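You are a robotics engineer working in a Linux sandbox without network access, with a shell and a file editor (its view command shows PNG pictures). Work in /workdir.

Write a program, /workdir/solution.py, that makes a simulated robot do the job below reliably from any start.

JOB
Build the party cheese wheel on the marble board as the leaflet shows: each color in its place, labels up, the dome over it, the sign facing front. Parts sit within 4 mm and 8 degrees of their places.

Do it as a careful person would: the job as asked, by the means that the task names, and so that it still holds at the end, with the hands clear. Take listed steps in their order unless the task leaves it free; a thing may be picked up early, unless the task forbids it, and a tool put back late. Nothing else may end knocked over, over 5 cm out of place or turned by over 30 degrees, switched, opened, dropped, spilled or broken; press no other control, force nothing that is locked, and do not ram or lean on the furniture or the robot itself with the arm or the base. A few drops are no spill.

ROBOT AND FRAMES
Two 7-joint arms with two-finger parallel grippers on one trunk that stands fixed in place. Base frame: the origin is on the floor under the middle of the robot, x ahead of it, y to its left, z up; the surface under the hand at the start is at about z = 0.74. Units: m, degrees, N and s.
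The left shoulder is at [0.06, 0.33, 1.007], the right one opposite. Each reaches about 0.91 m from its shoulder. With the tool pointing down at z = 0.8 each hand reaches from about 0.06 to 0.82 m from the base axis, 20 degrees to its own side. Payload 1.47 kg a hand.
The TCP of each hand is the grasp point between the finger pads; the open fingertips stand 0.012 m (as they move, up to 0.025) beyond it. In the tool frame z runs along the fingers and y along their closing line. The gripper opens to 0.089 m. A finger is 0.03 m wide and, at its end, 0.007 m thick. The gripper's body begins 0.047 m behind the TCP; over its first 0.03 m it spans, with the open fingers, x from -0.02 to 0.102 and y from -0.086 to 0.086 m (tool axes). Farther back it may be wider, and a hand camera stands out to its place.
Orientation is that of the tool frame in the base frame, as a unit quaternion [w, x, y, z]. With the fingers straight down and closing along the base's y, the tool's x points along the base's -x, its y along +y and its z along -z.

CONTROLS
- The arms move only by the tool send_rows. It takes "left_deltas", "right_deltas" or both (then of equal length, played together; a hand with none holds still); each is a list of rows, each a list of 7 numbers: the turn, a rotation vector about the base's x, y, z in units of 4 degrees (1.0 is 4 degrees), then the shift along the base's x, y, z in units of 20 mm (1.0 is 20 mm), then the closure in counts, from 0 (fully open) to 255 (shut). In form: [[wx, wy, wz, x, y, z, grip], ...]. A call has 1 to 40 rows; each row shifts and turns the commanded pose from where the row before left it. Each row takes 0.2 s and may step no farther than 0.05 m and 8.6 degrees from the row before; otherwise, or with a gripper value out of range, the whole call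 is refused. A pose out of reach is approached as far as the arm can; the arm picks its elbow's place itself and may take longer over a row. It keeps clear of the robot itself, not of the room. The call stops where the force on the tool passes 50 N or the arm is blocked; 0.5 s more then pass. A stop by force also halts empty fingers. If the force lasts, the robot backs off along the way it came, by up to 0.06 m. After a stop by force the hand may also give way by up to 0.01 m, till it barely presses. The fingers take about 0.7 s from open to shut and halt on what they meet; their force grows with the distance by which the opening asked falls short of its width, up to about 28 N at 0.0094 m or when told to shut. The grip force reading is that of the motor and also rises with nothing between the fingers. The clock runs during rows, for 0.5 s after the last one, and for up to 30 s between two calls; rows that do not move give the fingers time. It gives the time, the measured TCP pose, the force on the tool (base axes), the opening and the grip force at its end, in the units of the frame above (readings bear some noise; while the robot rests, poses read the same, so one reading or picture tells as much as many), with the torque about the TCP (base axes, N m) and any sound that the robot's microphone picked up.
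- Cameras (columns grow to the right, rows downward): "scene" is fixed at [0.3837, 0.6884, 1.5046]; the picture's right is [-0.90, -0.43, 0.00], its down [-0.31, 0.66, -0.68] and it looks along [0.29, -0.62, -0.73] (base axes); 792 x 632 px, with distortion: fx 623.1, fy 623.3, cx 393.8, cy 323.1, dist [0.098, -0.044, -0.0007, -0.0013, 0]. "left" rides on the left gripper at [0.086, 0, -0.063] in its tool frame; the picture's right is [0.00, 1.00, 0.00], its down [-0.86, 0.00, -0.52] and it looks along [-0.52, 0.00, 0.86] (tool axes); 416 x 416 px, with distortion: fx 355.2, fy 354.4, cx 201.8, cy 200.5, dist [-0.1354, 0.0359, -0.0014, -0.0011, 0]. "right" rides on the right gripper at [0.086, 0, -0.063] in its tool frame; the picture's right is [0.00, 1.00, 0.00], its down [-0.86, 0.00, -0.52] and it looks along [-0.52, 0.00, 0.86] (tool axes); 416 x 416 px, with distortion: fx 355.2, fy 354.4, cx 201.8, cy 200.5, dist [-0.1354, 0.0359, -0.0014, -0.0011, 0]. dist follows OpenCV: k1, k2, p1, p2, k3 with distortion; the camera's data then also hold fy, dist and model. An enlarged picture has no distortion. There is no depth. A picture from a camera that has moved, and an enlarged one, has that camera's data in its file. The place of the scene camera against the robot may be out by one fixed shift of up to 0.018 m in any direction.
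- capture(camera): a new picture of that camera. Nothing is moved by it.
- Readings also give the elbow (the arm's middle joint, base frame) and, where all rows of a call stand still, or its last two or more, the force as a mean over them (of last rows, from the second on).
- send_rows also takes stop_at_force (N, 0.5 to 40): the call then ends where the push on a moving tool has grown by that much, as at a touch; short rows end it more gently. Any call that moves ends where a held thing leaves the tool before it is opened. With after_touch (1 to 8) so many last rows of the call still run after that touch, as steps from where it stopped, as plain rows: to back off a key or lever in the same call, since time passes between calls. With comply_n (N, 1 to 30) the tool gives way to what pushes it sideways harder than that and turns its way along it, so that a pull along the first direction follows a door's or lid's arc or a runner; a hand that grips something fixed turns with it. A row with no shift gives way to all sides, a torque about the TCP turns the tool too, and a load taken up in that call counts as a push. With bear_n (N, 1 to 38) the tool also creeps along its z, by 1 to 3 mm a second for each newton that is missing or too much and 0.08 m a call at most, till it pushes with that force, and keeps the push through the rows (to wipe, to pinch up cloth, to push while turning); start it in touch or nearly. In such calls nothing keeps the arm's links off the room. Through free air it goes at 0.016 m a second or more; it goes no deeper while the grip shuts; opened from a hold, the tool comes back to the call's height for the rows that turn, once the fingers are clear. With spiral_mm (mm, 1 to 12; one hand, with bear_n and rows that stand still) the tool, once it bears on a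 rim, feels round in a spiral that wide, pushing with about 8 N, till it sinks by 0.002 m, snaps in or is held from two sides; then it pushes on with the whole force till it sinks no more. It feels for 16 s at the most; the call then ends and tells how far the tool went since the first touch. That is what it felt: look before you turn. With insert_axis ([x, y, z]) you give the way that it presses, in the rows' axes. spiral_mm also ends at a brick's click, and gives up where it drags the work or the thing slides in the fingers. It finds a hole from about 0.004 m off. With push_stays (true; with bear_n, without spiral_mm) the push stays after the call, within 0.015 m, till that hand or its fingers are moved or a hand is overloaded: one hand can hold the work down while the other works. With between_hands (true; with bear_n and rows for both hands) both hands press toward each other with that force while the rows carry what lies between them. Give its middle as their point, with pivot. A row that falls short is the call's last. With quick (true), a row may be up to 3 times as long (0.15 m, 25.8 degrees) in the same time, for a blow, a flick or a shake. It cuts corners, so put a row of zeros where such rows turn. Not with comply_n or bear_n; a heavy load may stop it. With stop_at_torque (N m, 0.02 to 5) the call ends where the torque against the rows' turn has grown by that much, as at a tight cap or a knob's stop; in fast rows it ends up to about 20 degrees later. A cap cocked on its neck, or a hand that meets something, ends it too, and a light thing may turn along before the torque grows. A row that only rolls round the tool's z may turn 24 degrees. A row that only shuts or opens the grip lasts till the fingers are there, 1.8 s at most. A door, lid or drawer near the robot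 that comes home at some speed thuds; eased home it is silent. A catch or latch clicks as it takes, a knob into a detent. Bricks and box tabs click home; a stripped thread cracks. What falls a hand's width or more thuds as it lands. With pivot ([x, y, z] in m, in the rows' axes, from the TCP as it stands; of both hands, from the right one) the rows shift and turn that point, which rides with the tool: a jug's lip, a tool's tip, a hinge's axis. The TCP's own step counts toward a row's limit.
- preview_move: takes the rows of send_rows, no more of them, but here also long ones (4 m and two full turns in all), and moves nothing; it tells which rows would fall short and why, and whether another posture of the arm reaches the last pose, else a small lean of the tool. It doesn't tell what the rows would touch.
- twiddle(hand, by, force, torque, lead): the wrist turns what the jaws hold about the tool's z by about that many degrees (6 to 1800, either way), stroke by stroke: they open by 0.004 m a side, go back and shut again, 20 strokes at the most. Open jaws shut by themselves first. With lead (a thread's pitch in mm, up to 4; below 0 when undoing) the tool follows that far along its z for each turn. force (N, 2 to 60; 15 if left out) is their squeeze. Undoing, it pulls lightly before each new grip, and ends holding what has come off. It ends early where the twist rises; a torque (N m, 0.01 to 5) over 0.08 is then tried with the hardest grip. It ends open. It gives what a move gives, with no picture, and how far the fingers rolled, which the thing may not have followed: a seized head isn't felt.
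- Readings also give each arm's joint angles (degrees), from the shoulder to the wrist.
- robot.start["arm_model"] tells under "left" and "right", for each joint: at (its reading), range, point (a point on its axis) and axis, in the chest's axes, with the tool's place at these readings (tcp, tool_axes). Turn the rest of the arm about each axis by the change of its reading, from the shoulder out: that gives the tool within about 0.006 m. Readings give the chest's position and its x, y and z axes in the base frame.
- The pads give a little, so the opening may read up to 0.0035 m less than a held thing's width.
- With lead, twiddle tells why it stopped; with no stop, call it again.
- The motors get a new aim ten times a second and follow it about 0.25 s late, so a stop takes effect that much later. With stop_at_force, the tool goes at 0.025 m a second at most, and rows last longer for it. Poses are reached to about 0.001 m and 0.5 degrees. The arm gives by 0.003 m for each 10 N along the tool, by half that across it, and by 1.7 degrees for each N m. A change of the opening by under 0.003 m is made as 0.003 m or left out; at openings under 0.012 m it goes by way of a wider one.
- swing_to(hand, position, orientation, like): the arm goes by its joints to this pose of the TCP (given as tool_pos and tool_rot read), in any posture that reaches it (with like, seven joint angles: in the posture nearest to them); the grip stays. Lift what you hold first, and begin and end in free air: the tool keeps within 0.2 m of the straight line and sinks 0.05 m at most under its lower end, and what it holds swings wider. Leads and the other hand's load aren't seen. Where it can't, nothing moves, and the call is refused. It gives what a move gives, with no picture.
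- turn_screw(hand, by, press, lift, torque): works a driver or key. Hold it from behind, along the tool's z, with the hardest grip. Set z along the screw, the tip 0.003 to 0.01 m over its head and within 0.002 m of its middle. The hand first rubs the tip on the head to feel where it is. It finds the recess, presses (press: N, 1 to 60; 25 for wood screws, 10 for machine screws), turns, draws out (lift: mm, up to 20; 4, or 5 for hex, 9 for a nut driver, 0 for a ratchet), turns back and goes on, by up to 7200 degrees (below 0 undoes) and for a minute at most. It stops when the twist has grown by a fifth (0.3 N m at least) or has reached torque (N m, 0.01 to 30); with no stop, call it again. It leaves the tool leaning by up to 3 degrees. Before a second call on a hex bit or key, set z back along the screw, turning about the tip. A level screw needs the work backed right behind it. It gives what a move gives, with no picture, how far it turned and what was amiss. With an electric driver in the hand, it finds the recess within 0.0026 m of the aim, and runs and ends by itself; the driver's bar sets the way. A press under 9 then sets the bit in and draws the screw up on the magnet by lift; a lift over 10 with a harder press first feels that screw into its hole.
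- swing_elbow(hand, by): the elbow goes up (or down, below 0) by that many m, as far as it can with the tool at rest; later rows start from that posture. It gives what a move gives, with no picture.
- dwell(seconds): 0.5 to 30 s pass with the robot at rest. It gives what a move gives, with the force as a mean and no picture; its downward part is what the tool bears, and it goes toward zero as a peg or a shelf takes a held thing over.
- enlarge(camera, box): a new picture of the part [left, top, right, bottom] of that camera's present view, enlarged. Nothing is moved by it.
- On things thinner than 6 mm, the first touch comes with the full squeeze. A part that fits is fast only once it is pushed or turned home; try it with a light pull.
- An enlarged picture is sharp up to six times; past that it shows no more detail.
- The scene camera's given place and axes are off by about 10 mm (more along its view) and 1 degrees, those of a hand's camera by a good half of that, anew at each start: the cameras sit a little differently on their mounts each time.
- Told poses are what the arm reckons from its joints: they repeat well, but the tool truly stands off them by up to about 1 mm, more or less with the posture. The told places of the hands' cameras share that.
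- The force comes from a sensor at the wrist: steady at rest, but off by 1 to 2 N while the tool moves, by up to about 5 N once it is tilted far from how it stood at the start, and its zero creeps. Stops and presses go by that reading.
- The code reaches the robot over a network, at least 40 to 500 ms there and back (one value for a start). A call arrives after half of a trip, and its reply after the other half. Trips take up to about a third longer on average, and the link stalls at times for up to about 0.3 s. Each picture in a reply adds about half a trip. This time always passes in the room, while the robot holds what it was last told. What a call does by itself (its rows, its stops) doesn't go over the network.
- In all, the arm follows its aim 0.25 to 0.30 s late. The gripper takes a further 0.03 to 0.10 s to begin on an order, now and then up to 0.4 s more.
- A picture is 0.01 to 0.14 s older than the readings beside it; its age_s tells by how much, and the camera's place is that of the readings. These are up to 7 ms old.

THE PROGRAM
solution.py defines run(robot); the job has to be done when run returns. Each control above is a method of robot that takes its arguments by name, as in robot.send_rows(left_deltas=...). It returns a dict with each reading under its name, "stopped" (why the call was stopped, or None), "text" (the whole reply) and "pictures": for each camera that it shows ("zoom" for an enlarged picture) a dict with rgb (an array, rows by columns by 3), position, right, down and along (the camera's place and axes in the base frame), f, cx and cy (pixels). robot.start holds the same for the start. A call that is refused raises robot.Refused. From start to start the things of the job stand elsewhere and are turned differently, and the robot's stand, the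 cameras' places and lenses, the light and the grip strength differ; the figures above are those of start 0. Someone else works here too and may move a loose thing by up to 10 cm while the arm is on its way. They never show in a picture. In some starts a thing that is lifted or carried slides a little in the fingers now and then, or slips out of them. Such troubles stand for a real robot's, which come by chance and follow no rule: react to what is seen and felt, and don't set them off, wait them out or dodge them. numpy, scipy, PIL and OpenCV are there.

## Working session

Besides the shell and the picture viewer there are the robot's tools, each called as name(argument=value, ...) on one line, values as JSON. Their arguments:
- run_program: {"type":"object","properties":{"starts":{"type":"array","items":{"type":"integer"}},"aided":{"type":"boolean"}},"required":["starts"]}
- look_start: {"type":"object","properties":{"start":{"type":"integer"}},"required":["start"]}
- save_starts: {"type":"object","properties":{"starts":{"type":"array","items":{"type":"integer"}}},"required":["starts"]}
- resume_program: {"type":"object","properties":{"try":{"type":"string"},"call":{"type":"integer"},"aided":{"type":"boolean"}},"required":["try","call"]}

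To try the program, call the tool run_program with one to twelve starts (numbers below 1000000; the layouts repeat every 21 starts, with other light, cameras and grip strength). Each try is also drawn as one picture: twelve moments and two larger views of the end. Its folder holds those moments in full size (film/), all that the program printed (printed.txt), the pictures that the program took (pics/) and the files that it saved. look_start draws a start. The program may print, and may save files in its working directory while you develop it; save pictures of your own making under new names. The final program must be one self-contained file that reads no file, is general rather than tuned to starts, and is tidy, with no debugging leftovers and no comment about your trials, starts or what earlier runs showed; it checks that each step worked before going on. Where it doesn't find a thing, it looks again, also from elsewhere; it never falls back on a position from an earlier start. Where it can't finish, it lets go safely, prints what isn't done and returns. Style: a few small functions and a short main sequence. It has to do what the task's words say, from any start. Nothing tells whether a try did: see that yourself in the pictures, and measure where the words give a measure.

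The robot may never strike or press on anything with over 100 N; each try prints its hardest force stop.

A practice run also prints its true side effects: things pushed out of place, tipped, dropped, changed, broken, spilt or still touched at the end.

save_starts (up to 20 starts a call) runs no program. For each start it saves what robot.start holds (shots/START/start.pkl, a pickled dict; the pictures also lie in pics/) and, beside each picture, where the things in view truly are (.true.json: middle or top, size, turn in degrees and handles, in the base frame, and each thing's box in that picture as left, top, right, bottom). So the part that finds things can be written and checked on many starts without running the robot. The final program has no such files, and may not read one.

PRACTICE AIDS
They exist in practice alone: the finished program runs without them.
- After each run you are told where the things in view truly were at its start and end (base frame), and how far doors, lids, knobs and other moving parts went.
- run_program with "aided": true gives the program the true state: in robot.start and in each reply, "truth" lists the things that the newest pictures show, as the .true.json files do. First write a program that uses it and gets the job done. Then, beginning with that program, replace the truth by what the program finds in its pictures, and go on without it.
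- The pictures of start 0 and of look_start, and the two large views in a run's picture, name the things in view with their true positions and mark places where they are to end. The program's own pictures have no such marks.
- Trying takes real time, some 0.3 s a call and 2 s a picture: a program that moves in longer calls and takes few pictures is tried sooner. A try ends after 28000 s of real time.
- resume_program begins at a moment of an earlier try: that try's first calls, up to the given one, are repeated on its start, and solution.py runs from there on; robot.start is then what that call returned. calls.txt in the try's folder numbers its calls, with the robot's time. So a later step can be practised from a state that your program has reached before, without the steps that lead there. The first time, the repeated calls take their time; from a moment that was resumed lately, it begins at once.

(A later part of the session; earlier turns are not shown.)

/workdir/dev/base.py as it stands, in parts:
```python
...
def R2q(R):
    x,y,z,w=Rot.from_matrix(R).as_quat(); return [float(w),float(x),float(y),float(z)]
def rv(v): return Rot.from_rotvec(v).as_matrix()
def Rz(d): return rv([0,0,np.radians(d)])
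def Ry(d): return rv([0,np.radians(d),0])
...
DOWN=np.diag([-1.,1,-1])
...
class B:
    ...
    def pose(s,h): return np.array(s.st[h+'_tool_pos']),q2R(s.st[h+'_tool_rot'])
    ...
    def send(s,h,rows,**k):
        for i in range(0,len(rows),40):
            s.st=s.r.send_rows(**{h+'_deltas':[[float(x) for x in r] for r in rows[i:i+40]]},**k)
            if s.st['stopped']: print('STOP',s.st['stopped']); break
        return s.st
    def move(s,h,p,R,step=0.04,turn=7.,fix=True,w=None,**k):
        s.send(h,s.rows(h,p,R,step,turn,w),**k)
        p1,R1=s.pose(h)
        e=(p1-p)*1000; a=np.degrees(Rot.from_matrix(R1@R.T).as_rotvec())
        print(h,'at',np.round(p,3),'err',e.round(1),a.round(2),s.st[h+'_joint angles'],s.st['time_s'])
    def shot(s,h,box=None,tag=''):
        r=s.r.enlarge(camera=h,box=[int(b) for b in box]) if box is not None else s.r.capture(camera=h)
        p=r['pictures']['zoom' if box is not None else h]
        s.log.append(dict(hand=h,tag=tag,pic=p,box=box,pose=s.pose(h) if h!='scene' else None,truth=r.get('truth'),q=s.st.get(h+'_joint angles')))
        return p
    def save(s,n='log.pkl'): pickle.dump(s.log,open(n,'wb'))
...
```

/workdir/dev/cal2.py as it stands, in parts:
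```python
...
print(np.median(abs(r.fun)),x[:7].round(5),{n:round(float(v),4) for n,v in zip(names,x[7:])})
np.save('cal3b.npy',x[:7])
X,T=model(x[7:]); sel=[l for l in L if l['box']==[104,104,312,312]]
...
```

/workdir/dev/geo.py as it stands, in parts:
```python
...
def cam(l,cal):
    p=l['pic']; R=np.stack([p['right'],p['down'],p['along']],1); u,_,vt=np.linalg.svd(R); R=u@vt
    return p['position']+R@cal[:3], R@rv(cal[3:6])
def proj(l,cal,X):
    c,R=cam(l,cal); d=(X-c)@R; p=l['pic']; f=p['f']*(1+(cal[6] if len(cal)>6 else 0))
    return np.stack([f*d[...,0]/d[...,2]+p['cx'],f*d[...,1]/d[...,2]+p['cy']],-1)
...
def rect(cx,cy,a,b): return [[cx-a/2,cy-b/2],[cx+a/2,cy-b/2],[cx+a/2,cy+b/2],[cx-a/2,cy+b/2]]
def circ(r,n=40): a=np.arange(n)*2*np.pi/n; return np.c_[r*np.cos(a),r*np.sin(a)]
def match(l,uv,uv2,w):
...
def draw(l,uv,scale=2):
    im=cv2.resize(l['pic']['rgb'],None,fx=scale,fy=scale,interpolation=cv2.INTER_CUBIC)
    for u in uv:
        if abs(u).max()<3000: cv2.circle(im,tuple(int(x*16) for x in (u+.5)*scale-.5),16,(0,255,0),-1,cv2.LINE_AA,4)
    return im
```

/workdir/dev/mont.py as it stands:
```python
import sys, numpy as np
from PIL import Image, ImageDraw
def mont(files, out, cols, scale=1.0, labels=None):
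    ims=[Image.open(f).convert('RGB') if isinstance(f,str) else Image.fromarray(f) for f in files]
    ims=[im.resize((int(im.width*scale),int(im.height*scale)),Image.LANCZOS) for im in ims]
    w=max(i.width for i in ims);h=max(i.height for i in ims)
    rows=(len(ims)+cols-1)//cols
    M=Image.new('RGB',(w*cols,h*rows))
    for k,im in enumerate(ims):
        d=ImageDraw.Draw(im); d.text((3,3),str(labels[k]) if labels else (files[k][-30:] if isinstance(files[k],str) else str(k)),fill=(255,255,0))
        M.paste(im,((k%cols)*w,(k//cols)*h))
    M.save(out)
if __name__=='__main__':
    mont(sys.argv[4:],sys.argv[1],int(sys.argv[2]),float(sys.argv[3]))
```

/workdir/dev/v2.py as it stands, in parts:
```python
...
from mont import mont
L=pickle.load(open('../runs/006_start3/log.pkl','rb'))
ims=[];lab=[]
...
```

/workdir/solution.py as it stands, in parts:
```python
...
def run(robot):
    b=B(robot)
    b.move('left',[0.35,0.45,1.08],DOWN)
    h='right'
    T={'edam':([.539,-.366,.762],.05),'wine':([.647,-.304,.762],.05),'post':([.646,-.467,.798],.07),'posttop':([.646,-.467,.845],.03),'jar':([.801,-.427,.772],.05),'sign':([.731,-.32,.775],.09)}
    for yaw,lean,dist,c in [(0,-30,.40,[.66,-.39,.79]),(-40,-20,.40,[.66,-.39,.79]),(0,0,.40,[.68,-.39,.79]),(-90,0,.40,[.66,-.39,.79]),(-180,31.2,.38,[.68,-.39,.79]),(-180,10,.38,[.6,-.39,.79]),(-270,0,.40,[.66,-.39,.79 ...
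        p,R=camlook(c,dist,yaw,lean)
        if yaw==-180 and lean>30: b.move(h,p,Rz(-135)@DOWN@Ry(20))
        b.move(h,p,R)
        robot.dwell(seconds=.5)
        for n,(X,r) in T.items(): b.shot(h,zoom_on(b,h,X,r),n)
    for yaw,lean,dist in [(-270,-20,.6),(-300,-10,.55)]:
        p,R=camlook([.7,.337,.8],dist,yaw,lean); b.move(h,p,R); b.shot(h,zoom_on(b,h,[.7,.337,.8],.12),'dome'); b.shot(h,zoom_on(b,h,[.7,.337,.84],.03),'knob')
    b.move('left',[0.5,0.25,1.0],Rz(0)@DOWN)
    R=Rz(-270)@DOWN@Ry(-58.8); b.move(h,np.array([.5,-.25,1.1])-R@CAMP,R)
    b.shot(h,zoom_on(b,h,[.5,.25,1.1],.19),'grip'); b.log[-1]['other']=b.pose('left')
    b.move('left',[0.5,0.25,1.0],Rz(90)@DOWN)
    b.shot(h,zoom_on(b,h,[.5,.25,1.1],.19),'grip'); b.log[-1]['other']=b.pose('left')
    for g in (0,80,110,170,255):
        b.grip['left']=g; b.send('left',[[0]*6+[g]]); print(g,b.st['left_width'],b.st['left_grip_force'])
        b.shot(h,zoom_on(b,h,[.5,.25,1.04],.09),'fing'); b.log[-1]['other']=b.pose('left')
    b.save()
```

View /workdir/dev/m1.png

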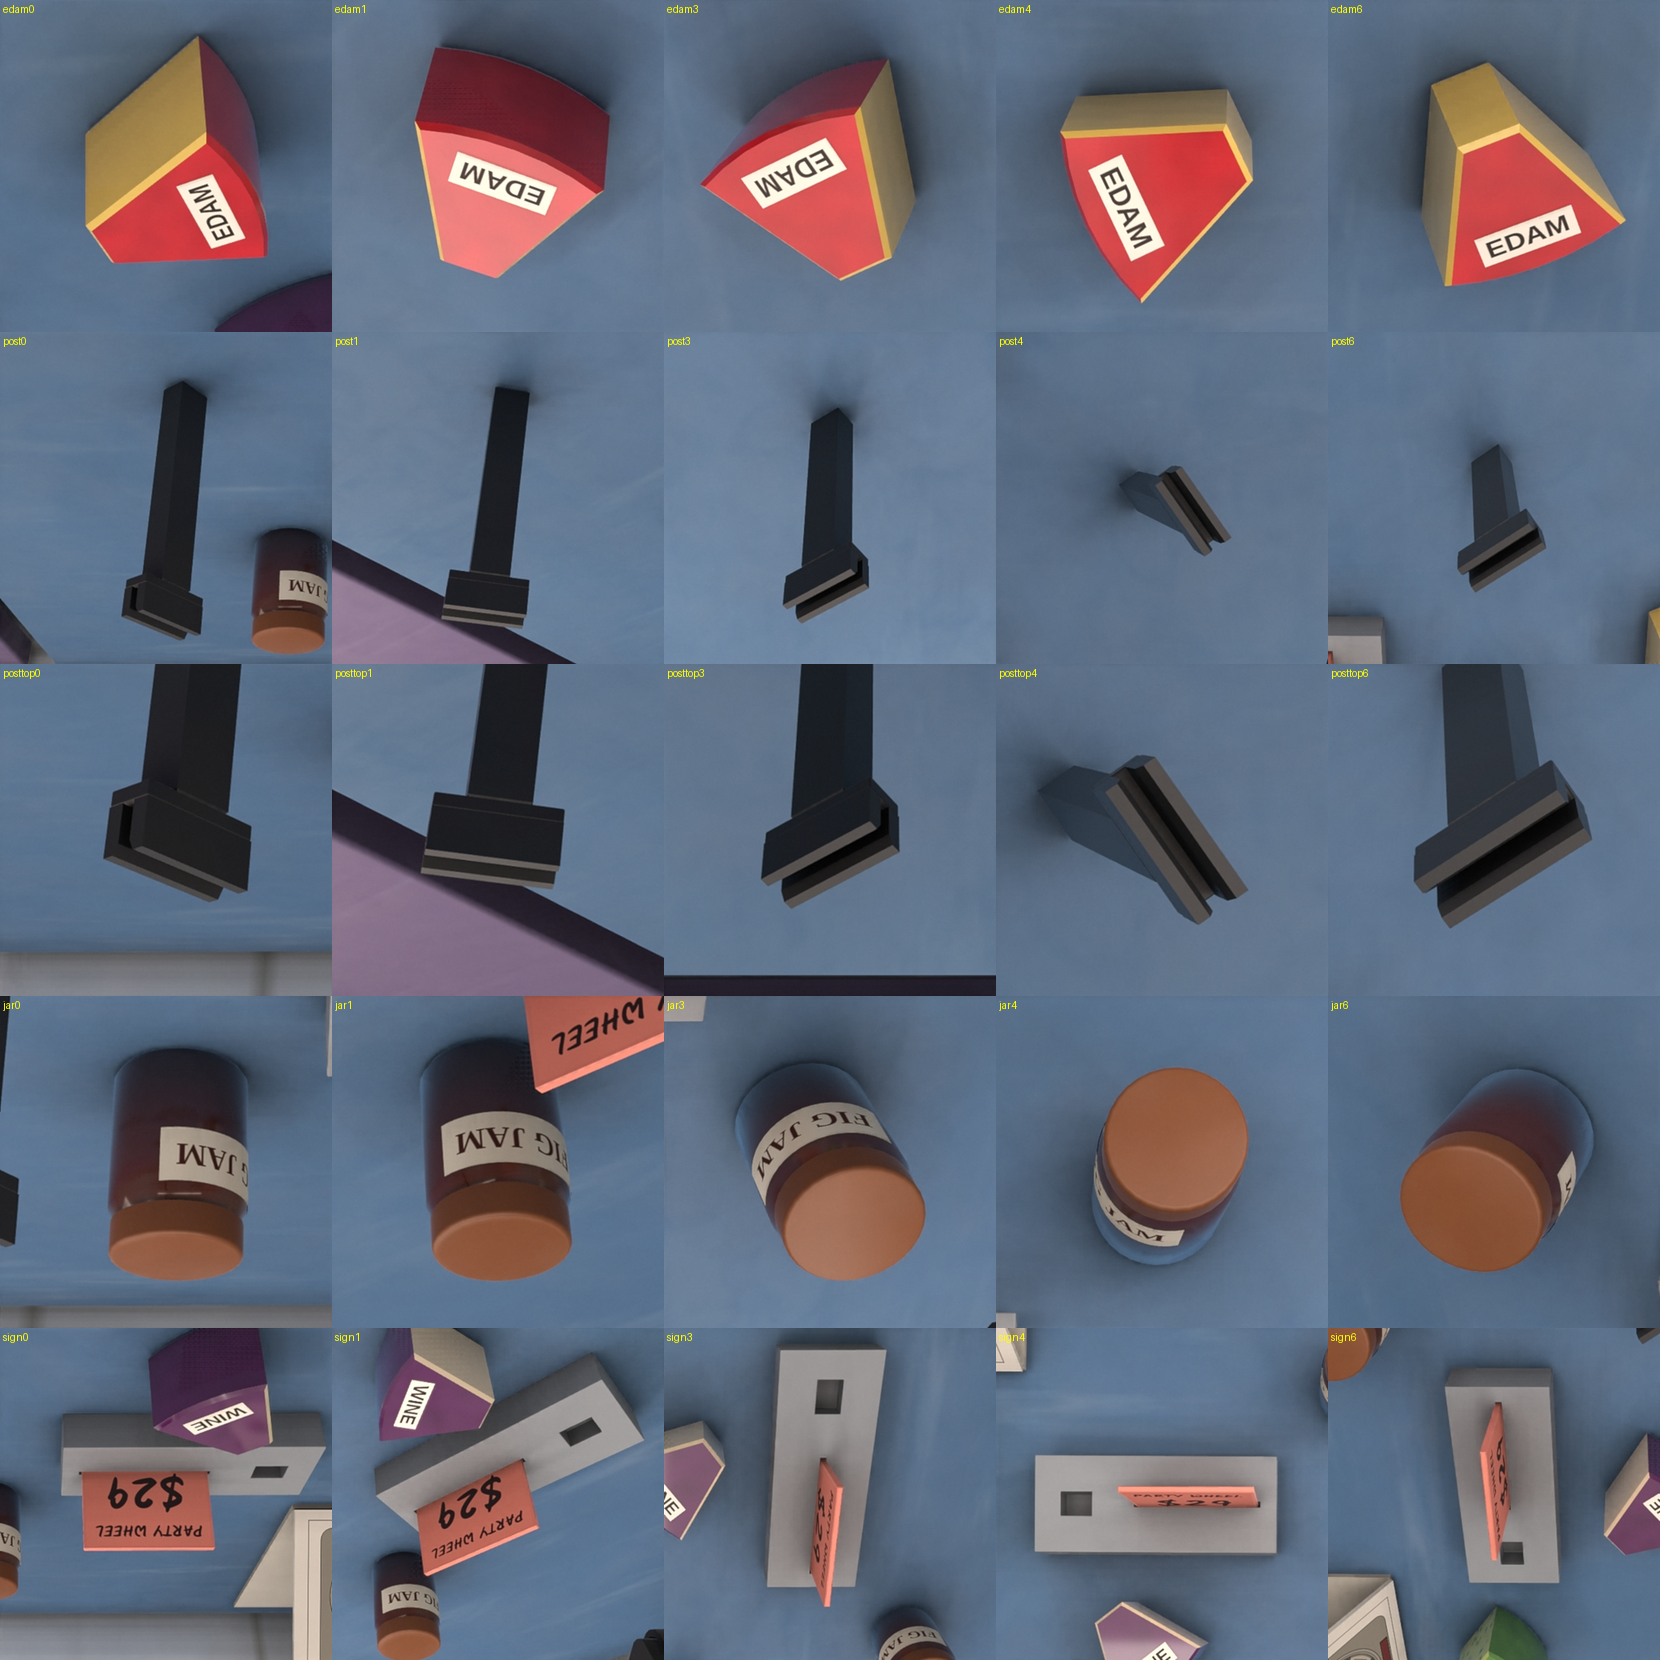

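View /workdir/dev/m2.png

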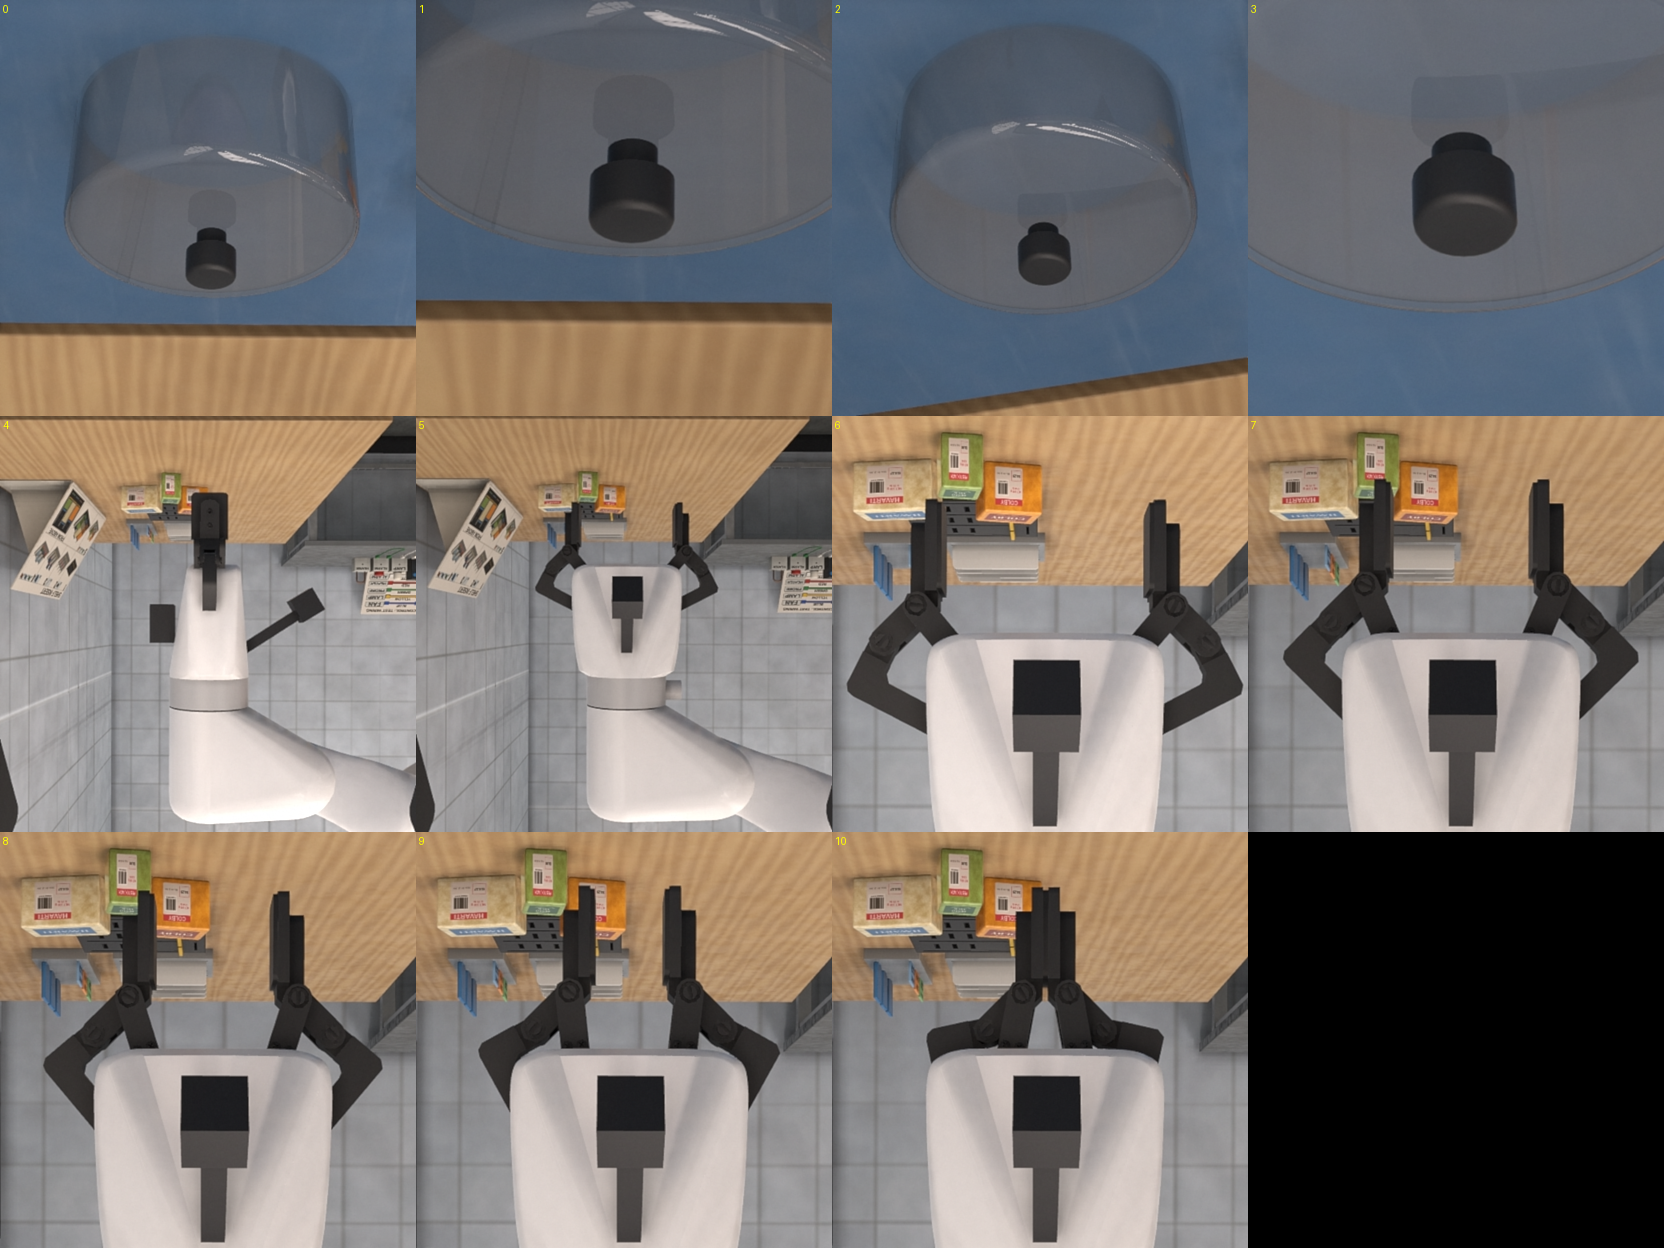

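```bash
cd /workdir/dev; cat > dims.py <<'E'
from geo import *
from mont import mont
L=pickle.load(open('../runs/006_start3/log.pkl','rb')); cal=np.load('cal3b.npy')
def prism(lo,hi,z0,z1):
    """edges of a prism between two like polygons: (A,B,n1,n2)"""
    A=np.c_[lo,np.full(len(lo),z0)];B=np.c_[hi,np.full(len(lo),z1)]; return A,B
def stack(levels):
    V=[np.c_[np.array(p,float),np.full(len(p),z)] for p,z in levels]; n=len(V[0]); E=[]; planes=[]
    N=[np.tile([0,0,-1.],(n,1))]
    for a,b in zip(V,V[1:]):
        m=np.cross(np.roll(a,-1,0)-a,b-a); N.append(m/np.linalg.norm(m,axis=1,keepdims=True))
        for i in range(n): E.append((a[i],b[i],N[-1][i-1],N[-1][i])); planes.append(np.r_[N[-1][i],-N[-1][i]@a[i]])
    N.append(np.tile([0,0,1.],(n,1)))
    for k,a in enumerate(V):
        for i in range(n): E.append((a[i],a[(i+1)%n],N[k][i],N[k+1][i]))
    planes+=[np.r_[0,0,-1,V[0][0,2]],np.r_[0,0,1,-V[-1][0,2]]]
    return E,np.array(planes)
def decal(p,z): 
    a=np.c_[np.array(p,float),np.full(len(p),z)]; u=np.array([0,0,1.]); return [(a[i],a[(i+1)%len(a)],u,u*1.0001) for i in range(len(a))],None
def wpoly(r0,w0,R,w1,c=0):
    t=np.arcsin((w1-c*1.0)/(R-c)); a=np.linspace(-t,t,7); return np.vstack([[r0+c,-(w0-c*.67)],np.c_[(R-c)*np.cos(a),(R-c)*np.sin(a)],[r0+c,w0-c*.67]])-[.054,0]
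def wedge(p): return [stack([(wpoly(p['r0'],p['w0'],.08,p['w1']),0),(wpoly(p['r0'],p['w0'],.08,p['w1']),p['h']-p['ch']),(wpoly(p['r0'],p['w0'],.08,p['w1'],p['c']),p['h'])]),decal(rect(p['lx'],0,p['la'],p['lb']),p['h'])]
def box(cx,cy,a,b,z0,z1): return stack([(rect(cx,cy,a,b),z0),(rect(cx,cy,a,b),z1)])
def post(p): return [box(0,0,p['a'],p['b'],0,p['z1']),box(0,0,p['ha'],p['hb'],p['z1'],p['z2'])]+[box(s*(p['ha']+p['g'])/4,0,(p['ha']-p['g'])/2,p['hb'],p['z2'],p['h']) for s in(-1,1)]
def jar(p): return [stack([(circ(p['r']),0),(circ(p['r']),p['z1'])]),stack([(circ(p['rl']),p['z2']),(circ(p['rl']),p['h']-.001),(circ(p['rl']-.001),p['h'])])]
def sign(p): return [box(0,0,p['a'],p['b'],0,p['h']),decal(rect(0,p['hy'],p['ha'],p['hb']),p['h']),box(p['sx'],p['sy'],p['t'],p['w'],p['h'],p['top'])]
def dome(p): return [stack([(circ(p['rs']),p['z0']),(circ(p['rs']),p['z1'])]),stack([(circ(p['r']-.002),p['z1']),(circ(p['r']),p['z1']+.002),(circ(p['r']),p['h']-.003),(circ(p['r']-.003),p['h'])])]
def samples(parts,cnt=None):
    E=[e for es,_ in parts for e in es]
    if cnt is None: cnt=[max(1,int(np.linalg.norm(e[1]-e[0])/.003)) for e in E]
    P=np.vstack([e[0]+(e[1]-e[0])*((np.arange(n)+.5)/n)[:,None] for e,n in zip(E,cnt)])
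    T=np.repeat([(e[1]-e[0])/np.linalg.norm(e[1]-e[0]) for e in E],cnt,0)
    return P,T,np.repeat([e[2] for e in E],cnt,0),np.repeat([e[3] for e in E],cnt,0),cnt
def vis(parts,P,N1,N2,c):
    d=c-P; f1=(N1*d).sum(1)>0; f2=(N2*d).sum(1)>0; dot=(N1*N2).sum(1)
    v=(f1^f2)|(f1&f2&((dot<.8)|(dot>1.00001)))
    for _,pl in parts:
        if pl is None: continue
        a=P@pl[:,:3].T+pl[:,3]+1e-4; b=d@pl[:,:3].T; t=-a/np.where(abs(b)<1e-12,1e-12,b)
        v&=~(np.maximum(np.where(b<0,t,-9).max(1),0)<np.where(b>=0,t,9).min(1))
    return v
def fit(tags,fn,P,pose,ws=(14,8,5,3,3),use=None):
    V=[l for l in L if l['tag'] in tags]; names=list(P); x=np.r_[pose,list(P.values()),np.zeros(2*len(V))]; n=3+len(P)
    for w in ws:
        parts=fn(dict(zip(names,x[3:n]))); Q,T,N1,N2,cnt=samples(parts); R=Rz(x[2]); C=[]
        for k,l in enumerate(V):
            t=np.r_[x[:2],.74]; v=vis(parts,Q,N1,N2,(cam(l,cal)[0]-t)@R); X=Q[v]@R.T+t; o=x[n+2*k:n+2*k+2]*l['pic']['f']/330
            C.append((v,)+match(l,proj(l,cal,X)+o,proj(l,cal,X+T[v]@R.T*1e-3)+o,w))
        def res(x):
            Q=samples(fn(dict(zip(names,x[3:n]))),cnt)[0]@Rz(x[2]).T+np.r_[x[:2],.74]
            return np.concatenate([((proj(l,cal,Q[v])+x[n+2*k:n+2*k+2]*l['pic']['f']/330-m)*nn).sum(1)[ok] for k,(l,(v,m,nn,ok)) in enumerate(zip(V,C))]+[x[n:]*1.])
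        r=least_squares(res,x,loss='cauchy',f_scale=w/4,x_scale='jac',max_nfev=12); x=r.x
    print(tags,x[:3].round(4),{a:round(float(b),4) for a,b in zip(names,x[3:n])},np.median(abs(r.fun)).round(2),x[n:].round(1))
    Q=samples(fn(dict(zip(names,x[3:n]))),cnt)[0]@Rz(x[2]).T+np.r_[x[:2],.74]
    return [draw(l,proj(l,cal,Q[v])+x[n+2*k:n+2*k+2]*l['pic']['f']/330,1) for k,(l,(v,*_)) in enumerate(zip(V,C))]
W=dict(r0=.028,w0=.0095,w1=.0285,h=.044,c=.0015,ch=.0015,lx=.012,la=.011,lb=.031)
I=[]
I+=fit(['edam'],wedge,W,[.539,-.366,-154-90+180*int(sys.argv[1])])[:6:3]
I+=fit(['post','posttop'],post,dict(a=.011,b=.015,z1=.098,z2=.102,ha=.012,hb=.032,g=.005,h=.116),[.646,-.467,35+90])[6:8]
I+=fit(['jar'],jar,dict(r=.022,z1=.048,z2=.051,rl=.020,h=.064),[.801,-.427,0])[:1]
I+=fit(['sign'],sign,dict(a=.056,b=.14,h=.022,hy=.045,ha=.014,hb=.018,sx=.001,sy=-.024,t=.003,w=.07,top=.068),[.73,-.31,0],(8,5,3,2,2))[3:5]
I+=fit(['knob'],dome,dict(rs=.008,z0=.08,z1=.09,r=.014,h=.109),[.7,.337,0],(25,14,8,5,3))[:1]
mont(I,'m1.png',4)
E
time python3 dims.py 0
```

```text
['edam'] [   0.5383   -0.366  -244.0574] {'r0': 0.028, 'w0': 0.0095, 'w1': 0.0287, 'h': 0.042, 'c': 0.0016, 'ch': 0.0023, 'lx': 0.0118, 'la': 0.0112, 'lb': 0.0303} 0.28 [ 0.6  1.5 -0.8  1.5  0.3  0.  -0.4  1.5  0.4  1.6  0.5  2.   1.6  1.4]
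['post', 'posttop'] [  0.6456  -0.467  125.6193] {'a': 0.012, 'b': 0.016, 'z1': 0.0995, 'z2': 0.0995, 'ha': 0.012, 'hb': 0.0321, 'g': 0.0063, 'h': 0.1152} 0.19 [ 0.7  0.4  0.8  0.4 -0.2  0.5 -0.2  0.5  0.1  0.3  0.2  0.4  0.1  0.9
  0.2  0.9  0.5  0.9  0.6  0.9  0.5  1.2  0.6  1.3  0.9  0.8  1.1  0.9]
['jar'] [  0.7992  -0.4262 -18.1031] {'r': 0.0225, 'z1': 0.0464, 'z2': 0.0533, 'rl': 0.022, 'h': 0.063} 0.7 [ 0.5  0.2  0.2  0.5  0.2  0.7  1.1  0.7  0.7 -0.5  0.6 -0.1 -0.4  0.2]
['sign'] [ 0.7291 -0.31    0.2258] {'a': 0.0558, 'b': 0.1399, 'h': 0.0216, 'hy': 0.046, 'ha': 0.0141, 'hb': 0.0181, 'sx': 0.0013, 'sy': -0.0241, 't': 0.0031, 'w': 0.0701, 'top': 0.0678} 0.22 [ 0.8 -0.2  0.1 -0.1  0.6  0.1  0.4  0.1  0.2  0.2  0.1  0.6  0.4  0.7]
['knob'] [6.98700000e-01 3.38100000e-01 3.66747497e+08] {'rs': 0.0142, 'z0': 0.0809, 'z1': 0.0845, 'r': 0.0243, 'h': 0.1085} 0.92 [0.9 0.2 0.3 0.1]
real	0m11.147s
user	0m18.743s
sys	0m0.240s
```

View /workdir/dev/m1.png

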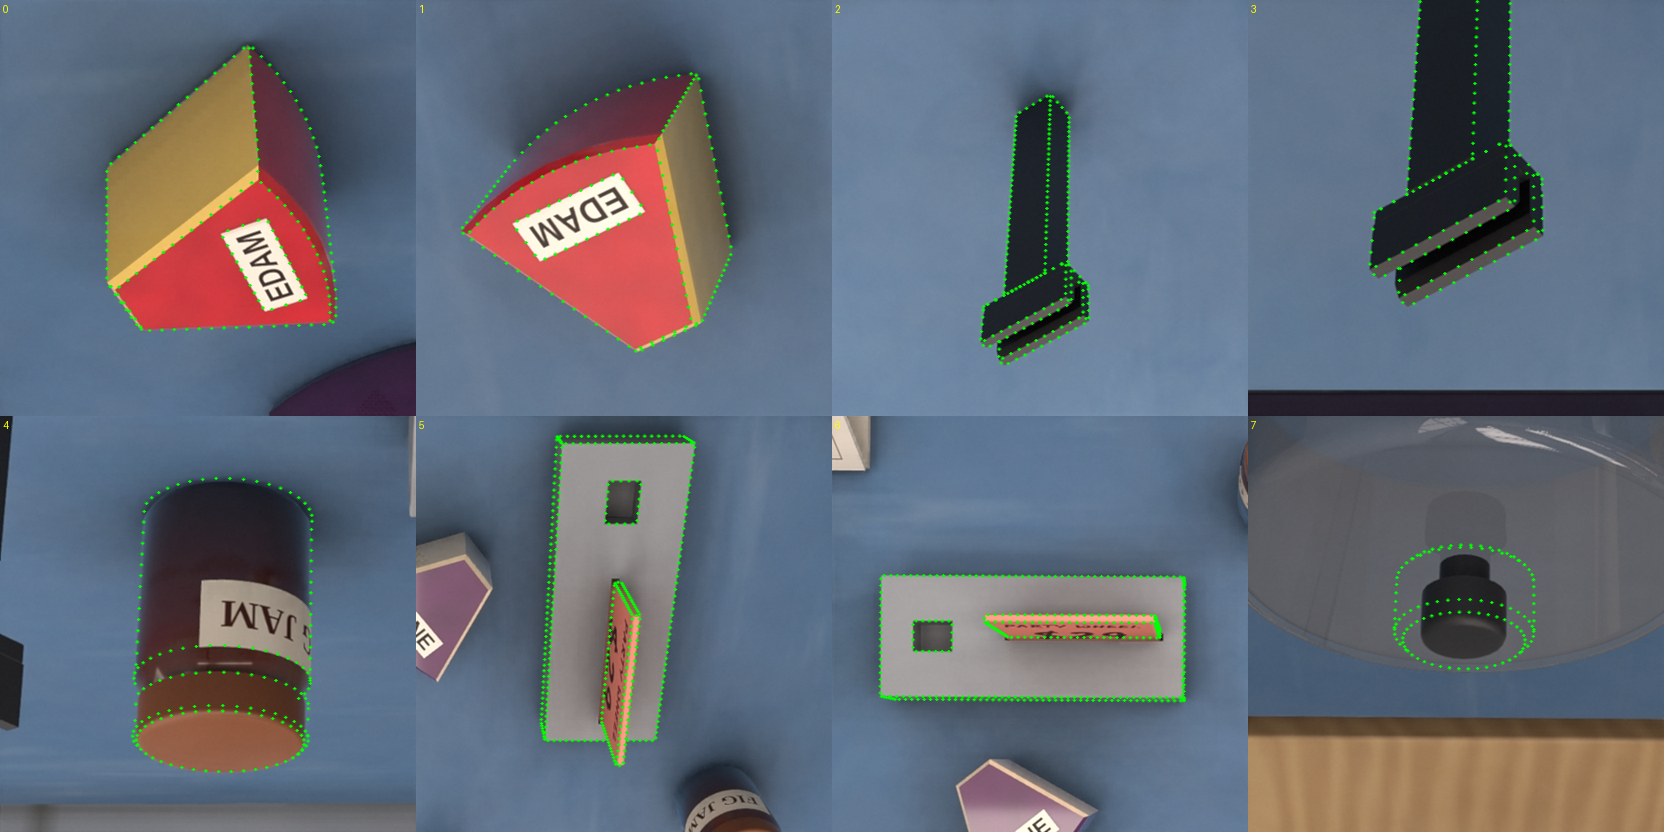

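```bash
cd /workdir; cat > dev/e3.py <<'E'
SH={'left':np.array([.06,.33,1.007]),'right':np.array([.06,-.33,1.007])}
def wrap(a): return (a+180)%360-180
def ori(yaw,lean): return Rz(yaw)@DOWN@Ry(lean)
def yaw_of(R): return np.degrees(np.arctan2(-R[0,1],R[1,1]))
def natural(h,p,R):
    z=R[:,2]; F=p-.247*z-SH[h]; u=F-(F@z)*z; u/=np.linalg.norm(u); W=F-.076*u; d=np.linalg.norm(W)
    tw=np.degrees(np.arctan2(np.cross(u,R[:,0])@z,u@R[:,0])); s=1 if h=='right' else -1
    el=np.degrees(np.arctan2(np.hypot(*W[:2]),W[2])); dd=min(d,.648)
    a=np.degrees(np.arccos((.2977**2+dd*dd-.3512**2)/(2*.2977*dd))); b=np.degrees(np.arccos((.3512**2+dd*dd-.2977**2)/(2*.3512*dd)))
    j2=el-a-10.16; j4=a+b+22.91; out=np.degrees(np.arcsin(z[:2]@W[:2]/np.hypot(*W[:2])))
    return d,[s*np.degrees(np.arctan2(W[1],W[0])),j2,0,j4,0,180-out-j2-j4,s*tw]
def go(b,h,p,R,step=.04,turn=8,**k):
    p=np.array(p,float); p0,R0=b.pose(h); y0,y1=yaw_of(R0),yaw_of(R)
    az=lambda q:np.degrees(np.arctan2(q[1]-SH[h][1],q[0]-SH[h][0]))
    dy=wrap(y1-az(p)-180)-wrap(y0-az(p0)-180)+az(p)-az(p0)
    w=Rot.from_matrix((Rz(-y0)@R0).T@Rz(-y1)@R).as_rotvec()
    n=int(max(1,np.ceil(np.linalg.norm(p-p0)/step),np.ceil(np.hypot(dy,np.degrees(np.linalg.norm(w)))/turn)))
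    Rs=[Rz(dy*t)@R0@rv(w*t) for t in np.linspace(0,1,n+1)]
    rows=[list(np.degrees(Rot.from_matrix(B@A.T).as_rotvec())/4)+list((p-p0)/n/.02)+[b.grip[h]] for A,B in zip(Rs,Rs[1:])]
    b.send(h,rows,**k); rep(b,h,p,R)
def rep(b,h,p,R):
    p1,R1=b.pose(h); d,q=natural(h,p,R)
    print(h,np.round(p,4),'e',((p1-p)*1000).round(1),np.degrees(Rot.from_matrix(R1@R.T).as_rotvec()).round(1),'d%.3f'%d,np.round(b.st[h+'_joint angles']),'nat',np.round(q),'F',b.st[h+'_contact_force'],b.st['time_s'],b.st.get('sound',''))
def grip(b,h,w):
    b.grip[h]=float(np.clip(255*(1-w/.089),0,255)); b.send(h,[[0]*6+[b.grip[h]]]); print('grip',w,b.st[h+'_width'],b.st[h+'_grip_force'])
def tip(w): return np.interp(w,[0,.03,.051,.061,.089],[.0246,.025,.0228,.0207,.012])
def xfer(b,h,a,ya,c,yc,lean,w,zc,**k):
    Ra,Rc=ori(ya,lean),ori(yc,lean); pa=np.array(a)-Ra[:,2]*(tip(w)-.010); pc=np.array(c)-Rc[:,2]*(tip(w)-.010); up=np.array([0,0,1.])
    p0,R0=b.pose(h); go(b,h,[p0[0],p0[1],max(p0[2],.92)],R0); grip(b,h,min(.089,w+.02))
    go(b,h,[pa[0],pa[1],.92],Ra); go(b,h,pa+.04*up,Ra); b.shot(h,[0,0,416,416],'hover')
    go(b,h,pa,Ra,.015); go(b,h,pa,Ra); grip(b,h,0)
    go(b,h,pa+zc*up,Ra,.02); b.shot(h,[0,0,416,416],'held'); go(b,h,[pc[0],pc[1],pa[2]+zc],Rc,.03,6)
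    go(b,h,pc+k.get('hov',.03)*up,Rc,.02); go(b,h,pc+k.get('hov',.03)*up,Rc); b.shot(h,[0,0,416,416],'over')
    go(b,h,pc-.004*up,Rc,.005,stop_at_force=5); print(b.st['text'][-400:])
    if k.get('press'):
        b.send(h,[[0]*6+[255]]*5,bear_n=10,spiral_mm=3,insert_axis=[0,0,-1]); rep(b,h,pc,Rc); print(b.st['text'][-500:])
    b.shot(h,[0,0,416,416],'down')
    grip(b,h,min(.089,w+.008)); p1=b.pose(h)[0]; go(b,h,p1+.05*up,Rc,.02); b.shot(h,[0,0,416,416],'done')
def run(robot):
    b=B(robot); h='right'
    go(b,'left',[0.35,0.45,1.05],ori(90,0))
    p,R=np.array([.5,-.3,1.0]),ori(180,0)
    b.st=robot.swing_to(hand=h,position=list(p),orientation=R2q(R),like=natural(h,p,R)[1]); rep(b,h,p,R)
    w=np.array([.5985,.0048]); 
    xfer(b,h,[.548,-.159,.772],-166,list(w+.0545*np.array([.7071,.7071]))+[.792],135,0,.052,.08)
    xfer(b,h,[.8005,-.427,.799],180,list(w)+[.819],200,25,.040,.09)
    xfer(b,h,[.6456,-.467,.848],125.3,[.722,.0048,.868],180,25,.032,.07,hov=.04,press=1)
    xfer(b,h,[.7308,-.334,.796],180,[.722,.0048,.910],180,25,.070,.14,hov=.025)
    b.save()
E
cat dev/base.py dev/e3.py > solution.py
```

```text
(no output)
```

run_program(starts=[3])

```text
start 3: the program ran to its end; ended at 137 s after 79 calls; force stops 0; side effects: none; picture: runs/007_start3/film.png
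truly, at the start (base frame, m): edam cheese piece middle [0.539, -0.366, 0.762], turned -154.0 degrees; brie cheese piece middle [0.418, 0.195, 0.762], turned -113.0 degrees; sage cheese piece middle [0.747, -0.166, 0.762], turned -56.0 degrees; cheddar cheese piece middle [0.529, 0.411, 0.762], turned -50.0 degrees; pepper cheese piece middle [0.423, -0.11, 0.762], turned 61.0 degrees; swiss cheese piece middle [0.548, -0.159, 0.762], turned -166.0 degrees; wine cheese piece middle [0.647, -0.304, 0.762], turned -52.0 degrees; smoked cheese piece middle [0.525, 0.304, 0.762], turned 160.0 degrees; fig jam jar middle [0.801, -0.427, 0.772], turned -147.0 degrees; cheese dome middle [0.7, 0.337, 0.794], turned -91.0 degrees; sign post middle [0.646, -0.467, 0.798], turned 35.0 degrees; wheel price sign middle [0.731, -0.334, 0.779], turned -90.0 degrees; marble board middle [0.618, 0.005, 0.763], turned -90.0 degrees; sign block middle [0.73, -0.31, 0.751], turned -90.0 degrees
truly, at the end (base frame, m): edam cheese piece middle [0.539, -0.366, 0.762], turned -154.0 degrees; brie cheese piece middle [0.418, 0.195, 0.762], turned -113.0 degrees; sage cheese piece middle [0.747, -0.166, 0.762], turned -56.0 degrees; cheddar cheese piece middle [0.529, 0.411, 0.762], turned -50.0 degrees; pepper cheese piece middle [0.423, -0.11, 0.762], turned 61.0 degrees; swiss cheese piece middle [0.637, 0.043, 0.782], turned 135.0 degrees; wine cheese piece middle [0.647, -0.304, 0.762], turned -52.0 degrees; smoked cheese piece middle [0.525, 0.304, 0.762], turned 160.0 degrees; fig jam jar middle [0.599, 0.005, 0.792], turned -126.0 degrees; cheese dome middle [0.7, 0.337, 0.794], turned -91.0 degrees; sign post middle [0.722, 0.005, 0.822], turned 90.0 degrees; wheel price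 sign middle [0.722, 0.006, 0.897], turned -90.0 degrees; party wheel leaflet middle [0.91, -0.017, 0.873], turned -91.0 degrees; marble board middle [0.618, 0.005, 0.763], turned -90.0 degrees; sign block middle [0.73, -0.31, 0.751], turned -90.0 degrees
 [-0.1 -0.1  0.3] [-0.  -0.1 -0. ] d0.587 [ 29.  41.   2.  73. -18.  45.  41.] nat [31. 41.  0. 74.  0. 44. 31.] F [-0.5, -0.1, 0.3] 110.5 
grip 0.089 0.0888 0.0
right [ 0.7275 -0.334   0.92  ] e [ 0.4 -1.   0.1] [-0.2  0.2 -0. ] d0.505 [ -5.  25.   5. 100.  -4.  30.   2.] nat [ -0.  25.   0. 101.   0.  29.  -0.] F [-0.4, -0.5, 0.2] 114.8 
right [ 0.7275 -0.334   0.8432] e [0.6 1.  0.2] [ 0.1 -0.1  0.1] d0.495 [ -4.  32.   4. 104.  -5.  19.   3.] nat [ -0.  32.   0. 104.   0.  19.  -0.] F [-0.1, 0.1, 0.4] 116.2 
right [ 0.7275 -0.334   0.8032] e [0.  0.5 0.6] [ 0.1 -0.1  0. ] d0.494 [ -4.  37.   4. 104.  -6.  14.   4.] nat [ -0.  37.   0. 104.   0.  14.  -0.] F [0.0, 0.3, 0.3] 118.3 
right [ 0.7275 -0.334   0.8032] e [ 0.1 -0.2 -0.4] [-0.2  0.2  0.1] d0.494 [ -4.  37.   3. 104.  -6.  15.   4.] nat [ -0.  37.   0. 104.   0.  14.  -0.] F [0.1, 0.3, 0.5] 119.7 
grip 0 0.0699 22.2
right [ 0.7275 -0.334   0.9432] e [-0.4 -0.5 -0.5] [ 0.1 -0.1  0.1] d0.510 [ -5.  23.   6. 100.  -3.  32.   2.] nat [-0. 23.  0. 99.  0. 32. -0.] F [-0.2, 0.3, 0.4] 124.1 
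right [0.7187 0.0048 0.9432] e [ 0.2  0.  -0.5] [-0.  -0.1  0.1] d0.592 [ 29.  40.   2.  71. -18.  48.  40.] nat [31. 40.  0. 72.  0. 47. 30.] F [-0.2, 0.1, 0.2] 128.0 
right [0.7187 0.0048 0.9422] e [0.  0.2 0.6] [-0.  -0.2 -0.4] d0.592 [ 29.  41.   2.  71. -18.  48.  40.] nat [31. 41.  0. 72.  0. 47. 30.] F [0.1, 0.1, 0.3] 129.0 
right [0.7187 0.0048 0.9422] e [ 0.2 -0.1 -0.5] [0.2 0.3 0. ] d0.592 [ 28.  41.   2.  71. -18.  48.  39.] nat [31. 41.  0. 72.  0. 47. 30.] F [-0.2, 0.3, 0.3] 130.1 
STOP stopped in row 6 (right hand): the force on the tool changed by as much as was asked; the commanded pose now lies on the row's line, as far along as the tool got
right [0.7187 0.0048 0.9132] e [0.1 0.9 7.5] [-0.1  0.   0.1] d0.586 [ 29.  42.   1.  73. -19.  45.  40.] nat [31. 42.  0. 74.  0. 43. 31.] F [-0.3, 0.0, 1.4] 132.9 
7, 1.3, 72.7, -18.6, 45.0, 40.4]
right_elbow: [0.2639, -0.2159, 1.1908]
right joints allow a turn about the tool's z of: [160.0, -230.0]
chest position: [0.0001, 0.0, 1.0071]
chest axes: [[1.0, 0.0, 0.0], [0.0, 1.0, 0.0], [0.0, 0.0, 1.0]]
stopped in row 6 (right hand): the force on the tool changed by as much as was asked; the commanded pose now lies on the row's line, as far along as the tool got
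grip 0.07800000000000001 0.078 0.0
right [0.7188 0.0043 0.9706] e [-0.2  0.5 -0.4] [-0.   0.   0.1] d0.598 [ 29.  40.   2.  68. -17.  52.  38.] nat [31. 40.  0. 69.  0. 51. 30.] F [-0.1, 0.4, 0.2] 136.1
```

```bash
cd /workdir; grep -nE "^grip|STOP|spiral|click|sank|sound" runs/007_start3/printed.txt | cut -c1-260; grep -A1 STOP runs/007_start3/printed.txt | grep right.*nat | cut -c1-200; sed -n '62,80p' runs/007_start3/printed.txt | cut -c1-300; cd dev;  python3 - <<'E'
import pickle
from mont import mont
L=pickle.load(open('../runs/007_start3/log.pkl','rb'))
mont([l['pic']['rgb'] for l in L],'m1.png',5,.75,[l['tag'] for l in L])
E
```

```text
4:grip 0.072 0.0721 0.1
9:grip 0 0.0516 22.0
14:STOP stopped in row 7 (right hand): the force on the tool changed by as much as was asked; the commanded pose now lies on the row's line, as far along as the tool got
22:grip 0.06 0.0597 0.0
25:grip 0.06 0.0597 0.1
30:grip 0 0.0432 21.6
35:STOP stopped in row 7 (right hand): the force on the tool changed by as much as was asked; the commanded pose now lies on the row's line, as far along as the tool got
43:grip 0.048 0.0475 0.1
46:grip 0.052000000000000005 0.0516 0.1
51:grip 0 0.0321 22.1
56:STOP stopped in row 9 (right hand): the force on the tool changed by as much as was asked; the commanded pose now lies on the row's line, as far along as the tool got
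76:grip 0.04 0.0405 0.1
79:grip 0.089 0.0888 0.0
84:grip 0 0.0699 22.2
89:STOP stopped in row 6 (right hand): the force on the tool changed by as much as was asked; the commanded pose now lies on the row's line, as far along as the tool got
97:grip 0.07800000000000001 0.078 0.0
right [0.637  0.0433 0.8006] e [ 0.7 -0.7  3.9] [ 0.3 -0.2 -0. ] d0.613 [33. 54.  0. 62.  0. 63. 78.] nat [33. 55.  0. 62.  0. 63. 78.] F [2.2, -1.0, 0.5] 28.7 
right [0.593  0.0028 0.8276] e [0.9 0.1 4.5] [ 0.3 -0.4  0.2] d0.458 [ 29.  28.   2. 113. -22.  15.  31.] nat [ 34.  28.   0. 114.   0.  14.  15.] F [0.4, 0.1, 0.4] 58.9 
right [0.7157 0.0048 0.8774] e [ 0.4 -0.1  7.9] [0.1 0.4 0.1] d0.578 [ 28.  43.   2.  76. -20.  41.  42.] nat [31. 44.  0. 77.  0. 38. 32.] F [0.5, 0.1, 1.1] 87.6 
right [0.7187 0.0048 0.9132] e [0.1 0.9 7.5] [-0.1  0.   0.1] d0.586 [ 29.  42.   1.  73. -19.  45.  40.] nat [31. 42.  0. 74.  0. 43. 31.] F [-0.3, 0.0, 1.4] 132.9 
chest axes: [[1.0, 0.0, 0.0], [0.0, 1.0, 0.0], [0.0, 0.0, 1.0]]
stopped in row 9 (right hand): the force on the tool changed by as much as was asked; the commanded pose now lies on the row's line, as far along as the tool got
right [0.7157 0.0048 0.8814] e [2.5 1.5 3.5] [-0.3  0.   0.4] d0.579 [ 29.  44.   1.  75. -20.  41.  42.] nat [31. 43.  0. 77.  0. 38. 32.] F [-2.0, -3.9, 8.3] 105.2 
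t_contact_force: [-2.0, -3.9, 8.3]
right_mean force: [-0.23, -1.14, 8.02]
right_torque: [-0.33, 0.16, -0.05]
right_width: 0.0321
right_grip_force: 21.7
right_joint angles: [29.1, 44.0, 0.9, 74.6, -19.7, 41.1, 41.8]
right_elbow: [0.2712, -0.212, 1.1812]
right joints allow a turn about the tool's z of: [160.0, -230.0]
the right tool went since the first touch: [0.0019, 0.0015, -0.0004]
chest position: [-0.0001, -0.0001, 1.0071]
chest axes: [[1.0, 0.0, 0.0002], [0.0, 1.0, 0.0], [-0.0002, 0.0, 1.0]]
grip 0.04 0.0405 0.1
right [0.7182 0.0064 0.9348] e [-1.8  2.3 -7.1] [ 0.7 -0.1 -0.2] d0.590 [ 29.  41.   2.  73. -18.  45.  41.] nat [31. 41.  0. 72.  0. 46. 31.] F [-0.1, -0.3, 0.0] 108.9 
right [0.7164 0.0087 0.9277] e [-0.1 -0.1  0.3] [-0.  -0.1 -0. ] d0.587 [ 29.  41.   2.  73. -18.  45.  41.] nat [31. 41.  0. 74.  0. 44. 31.] F [-0.5, -0.1, 0.3] 110.5 
grip 0.089 0.0888 0.0
right [ 0.7275 -0.334   0.92  ] e [ 0.4 -1.   0.1] [-0.2  0.2 -0. ] d0.505 [ -5.  25.   5. 100.  -4.  30.   2.] nat [ -0.  25.   0. 101.   0.  29.  -0.] F [-0.4, -0.5, 0.2] 114.8 
```

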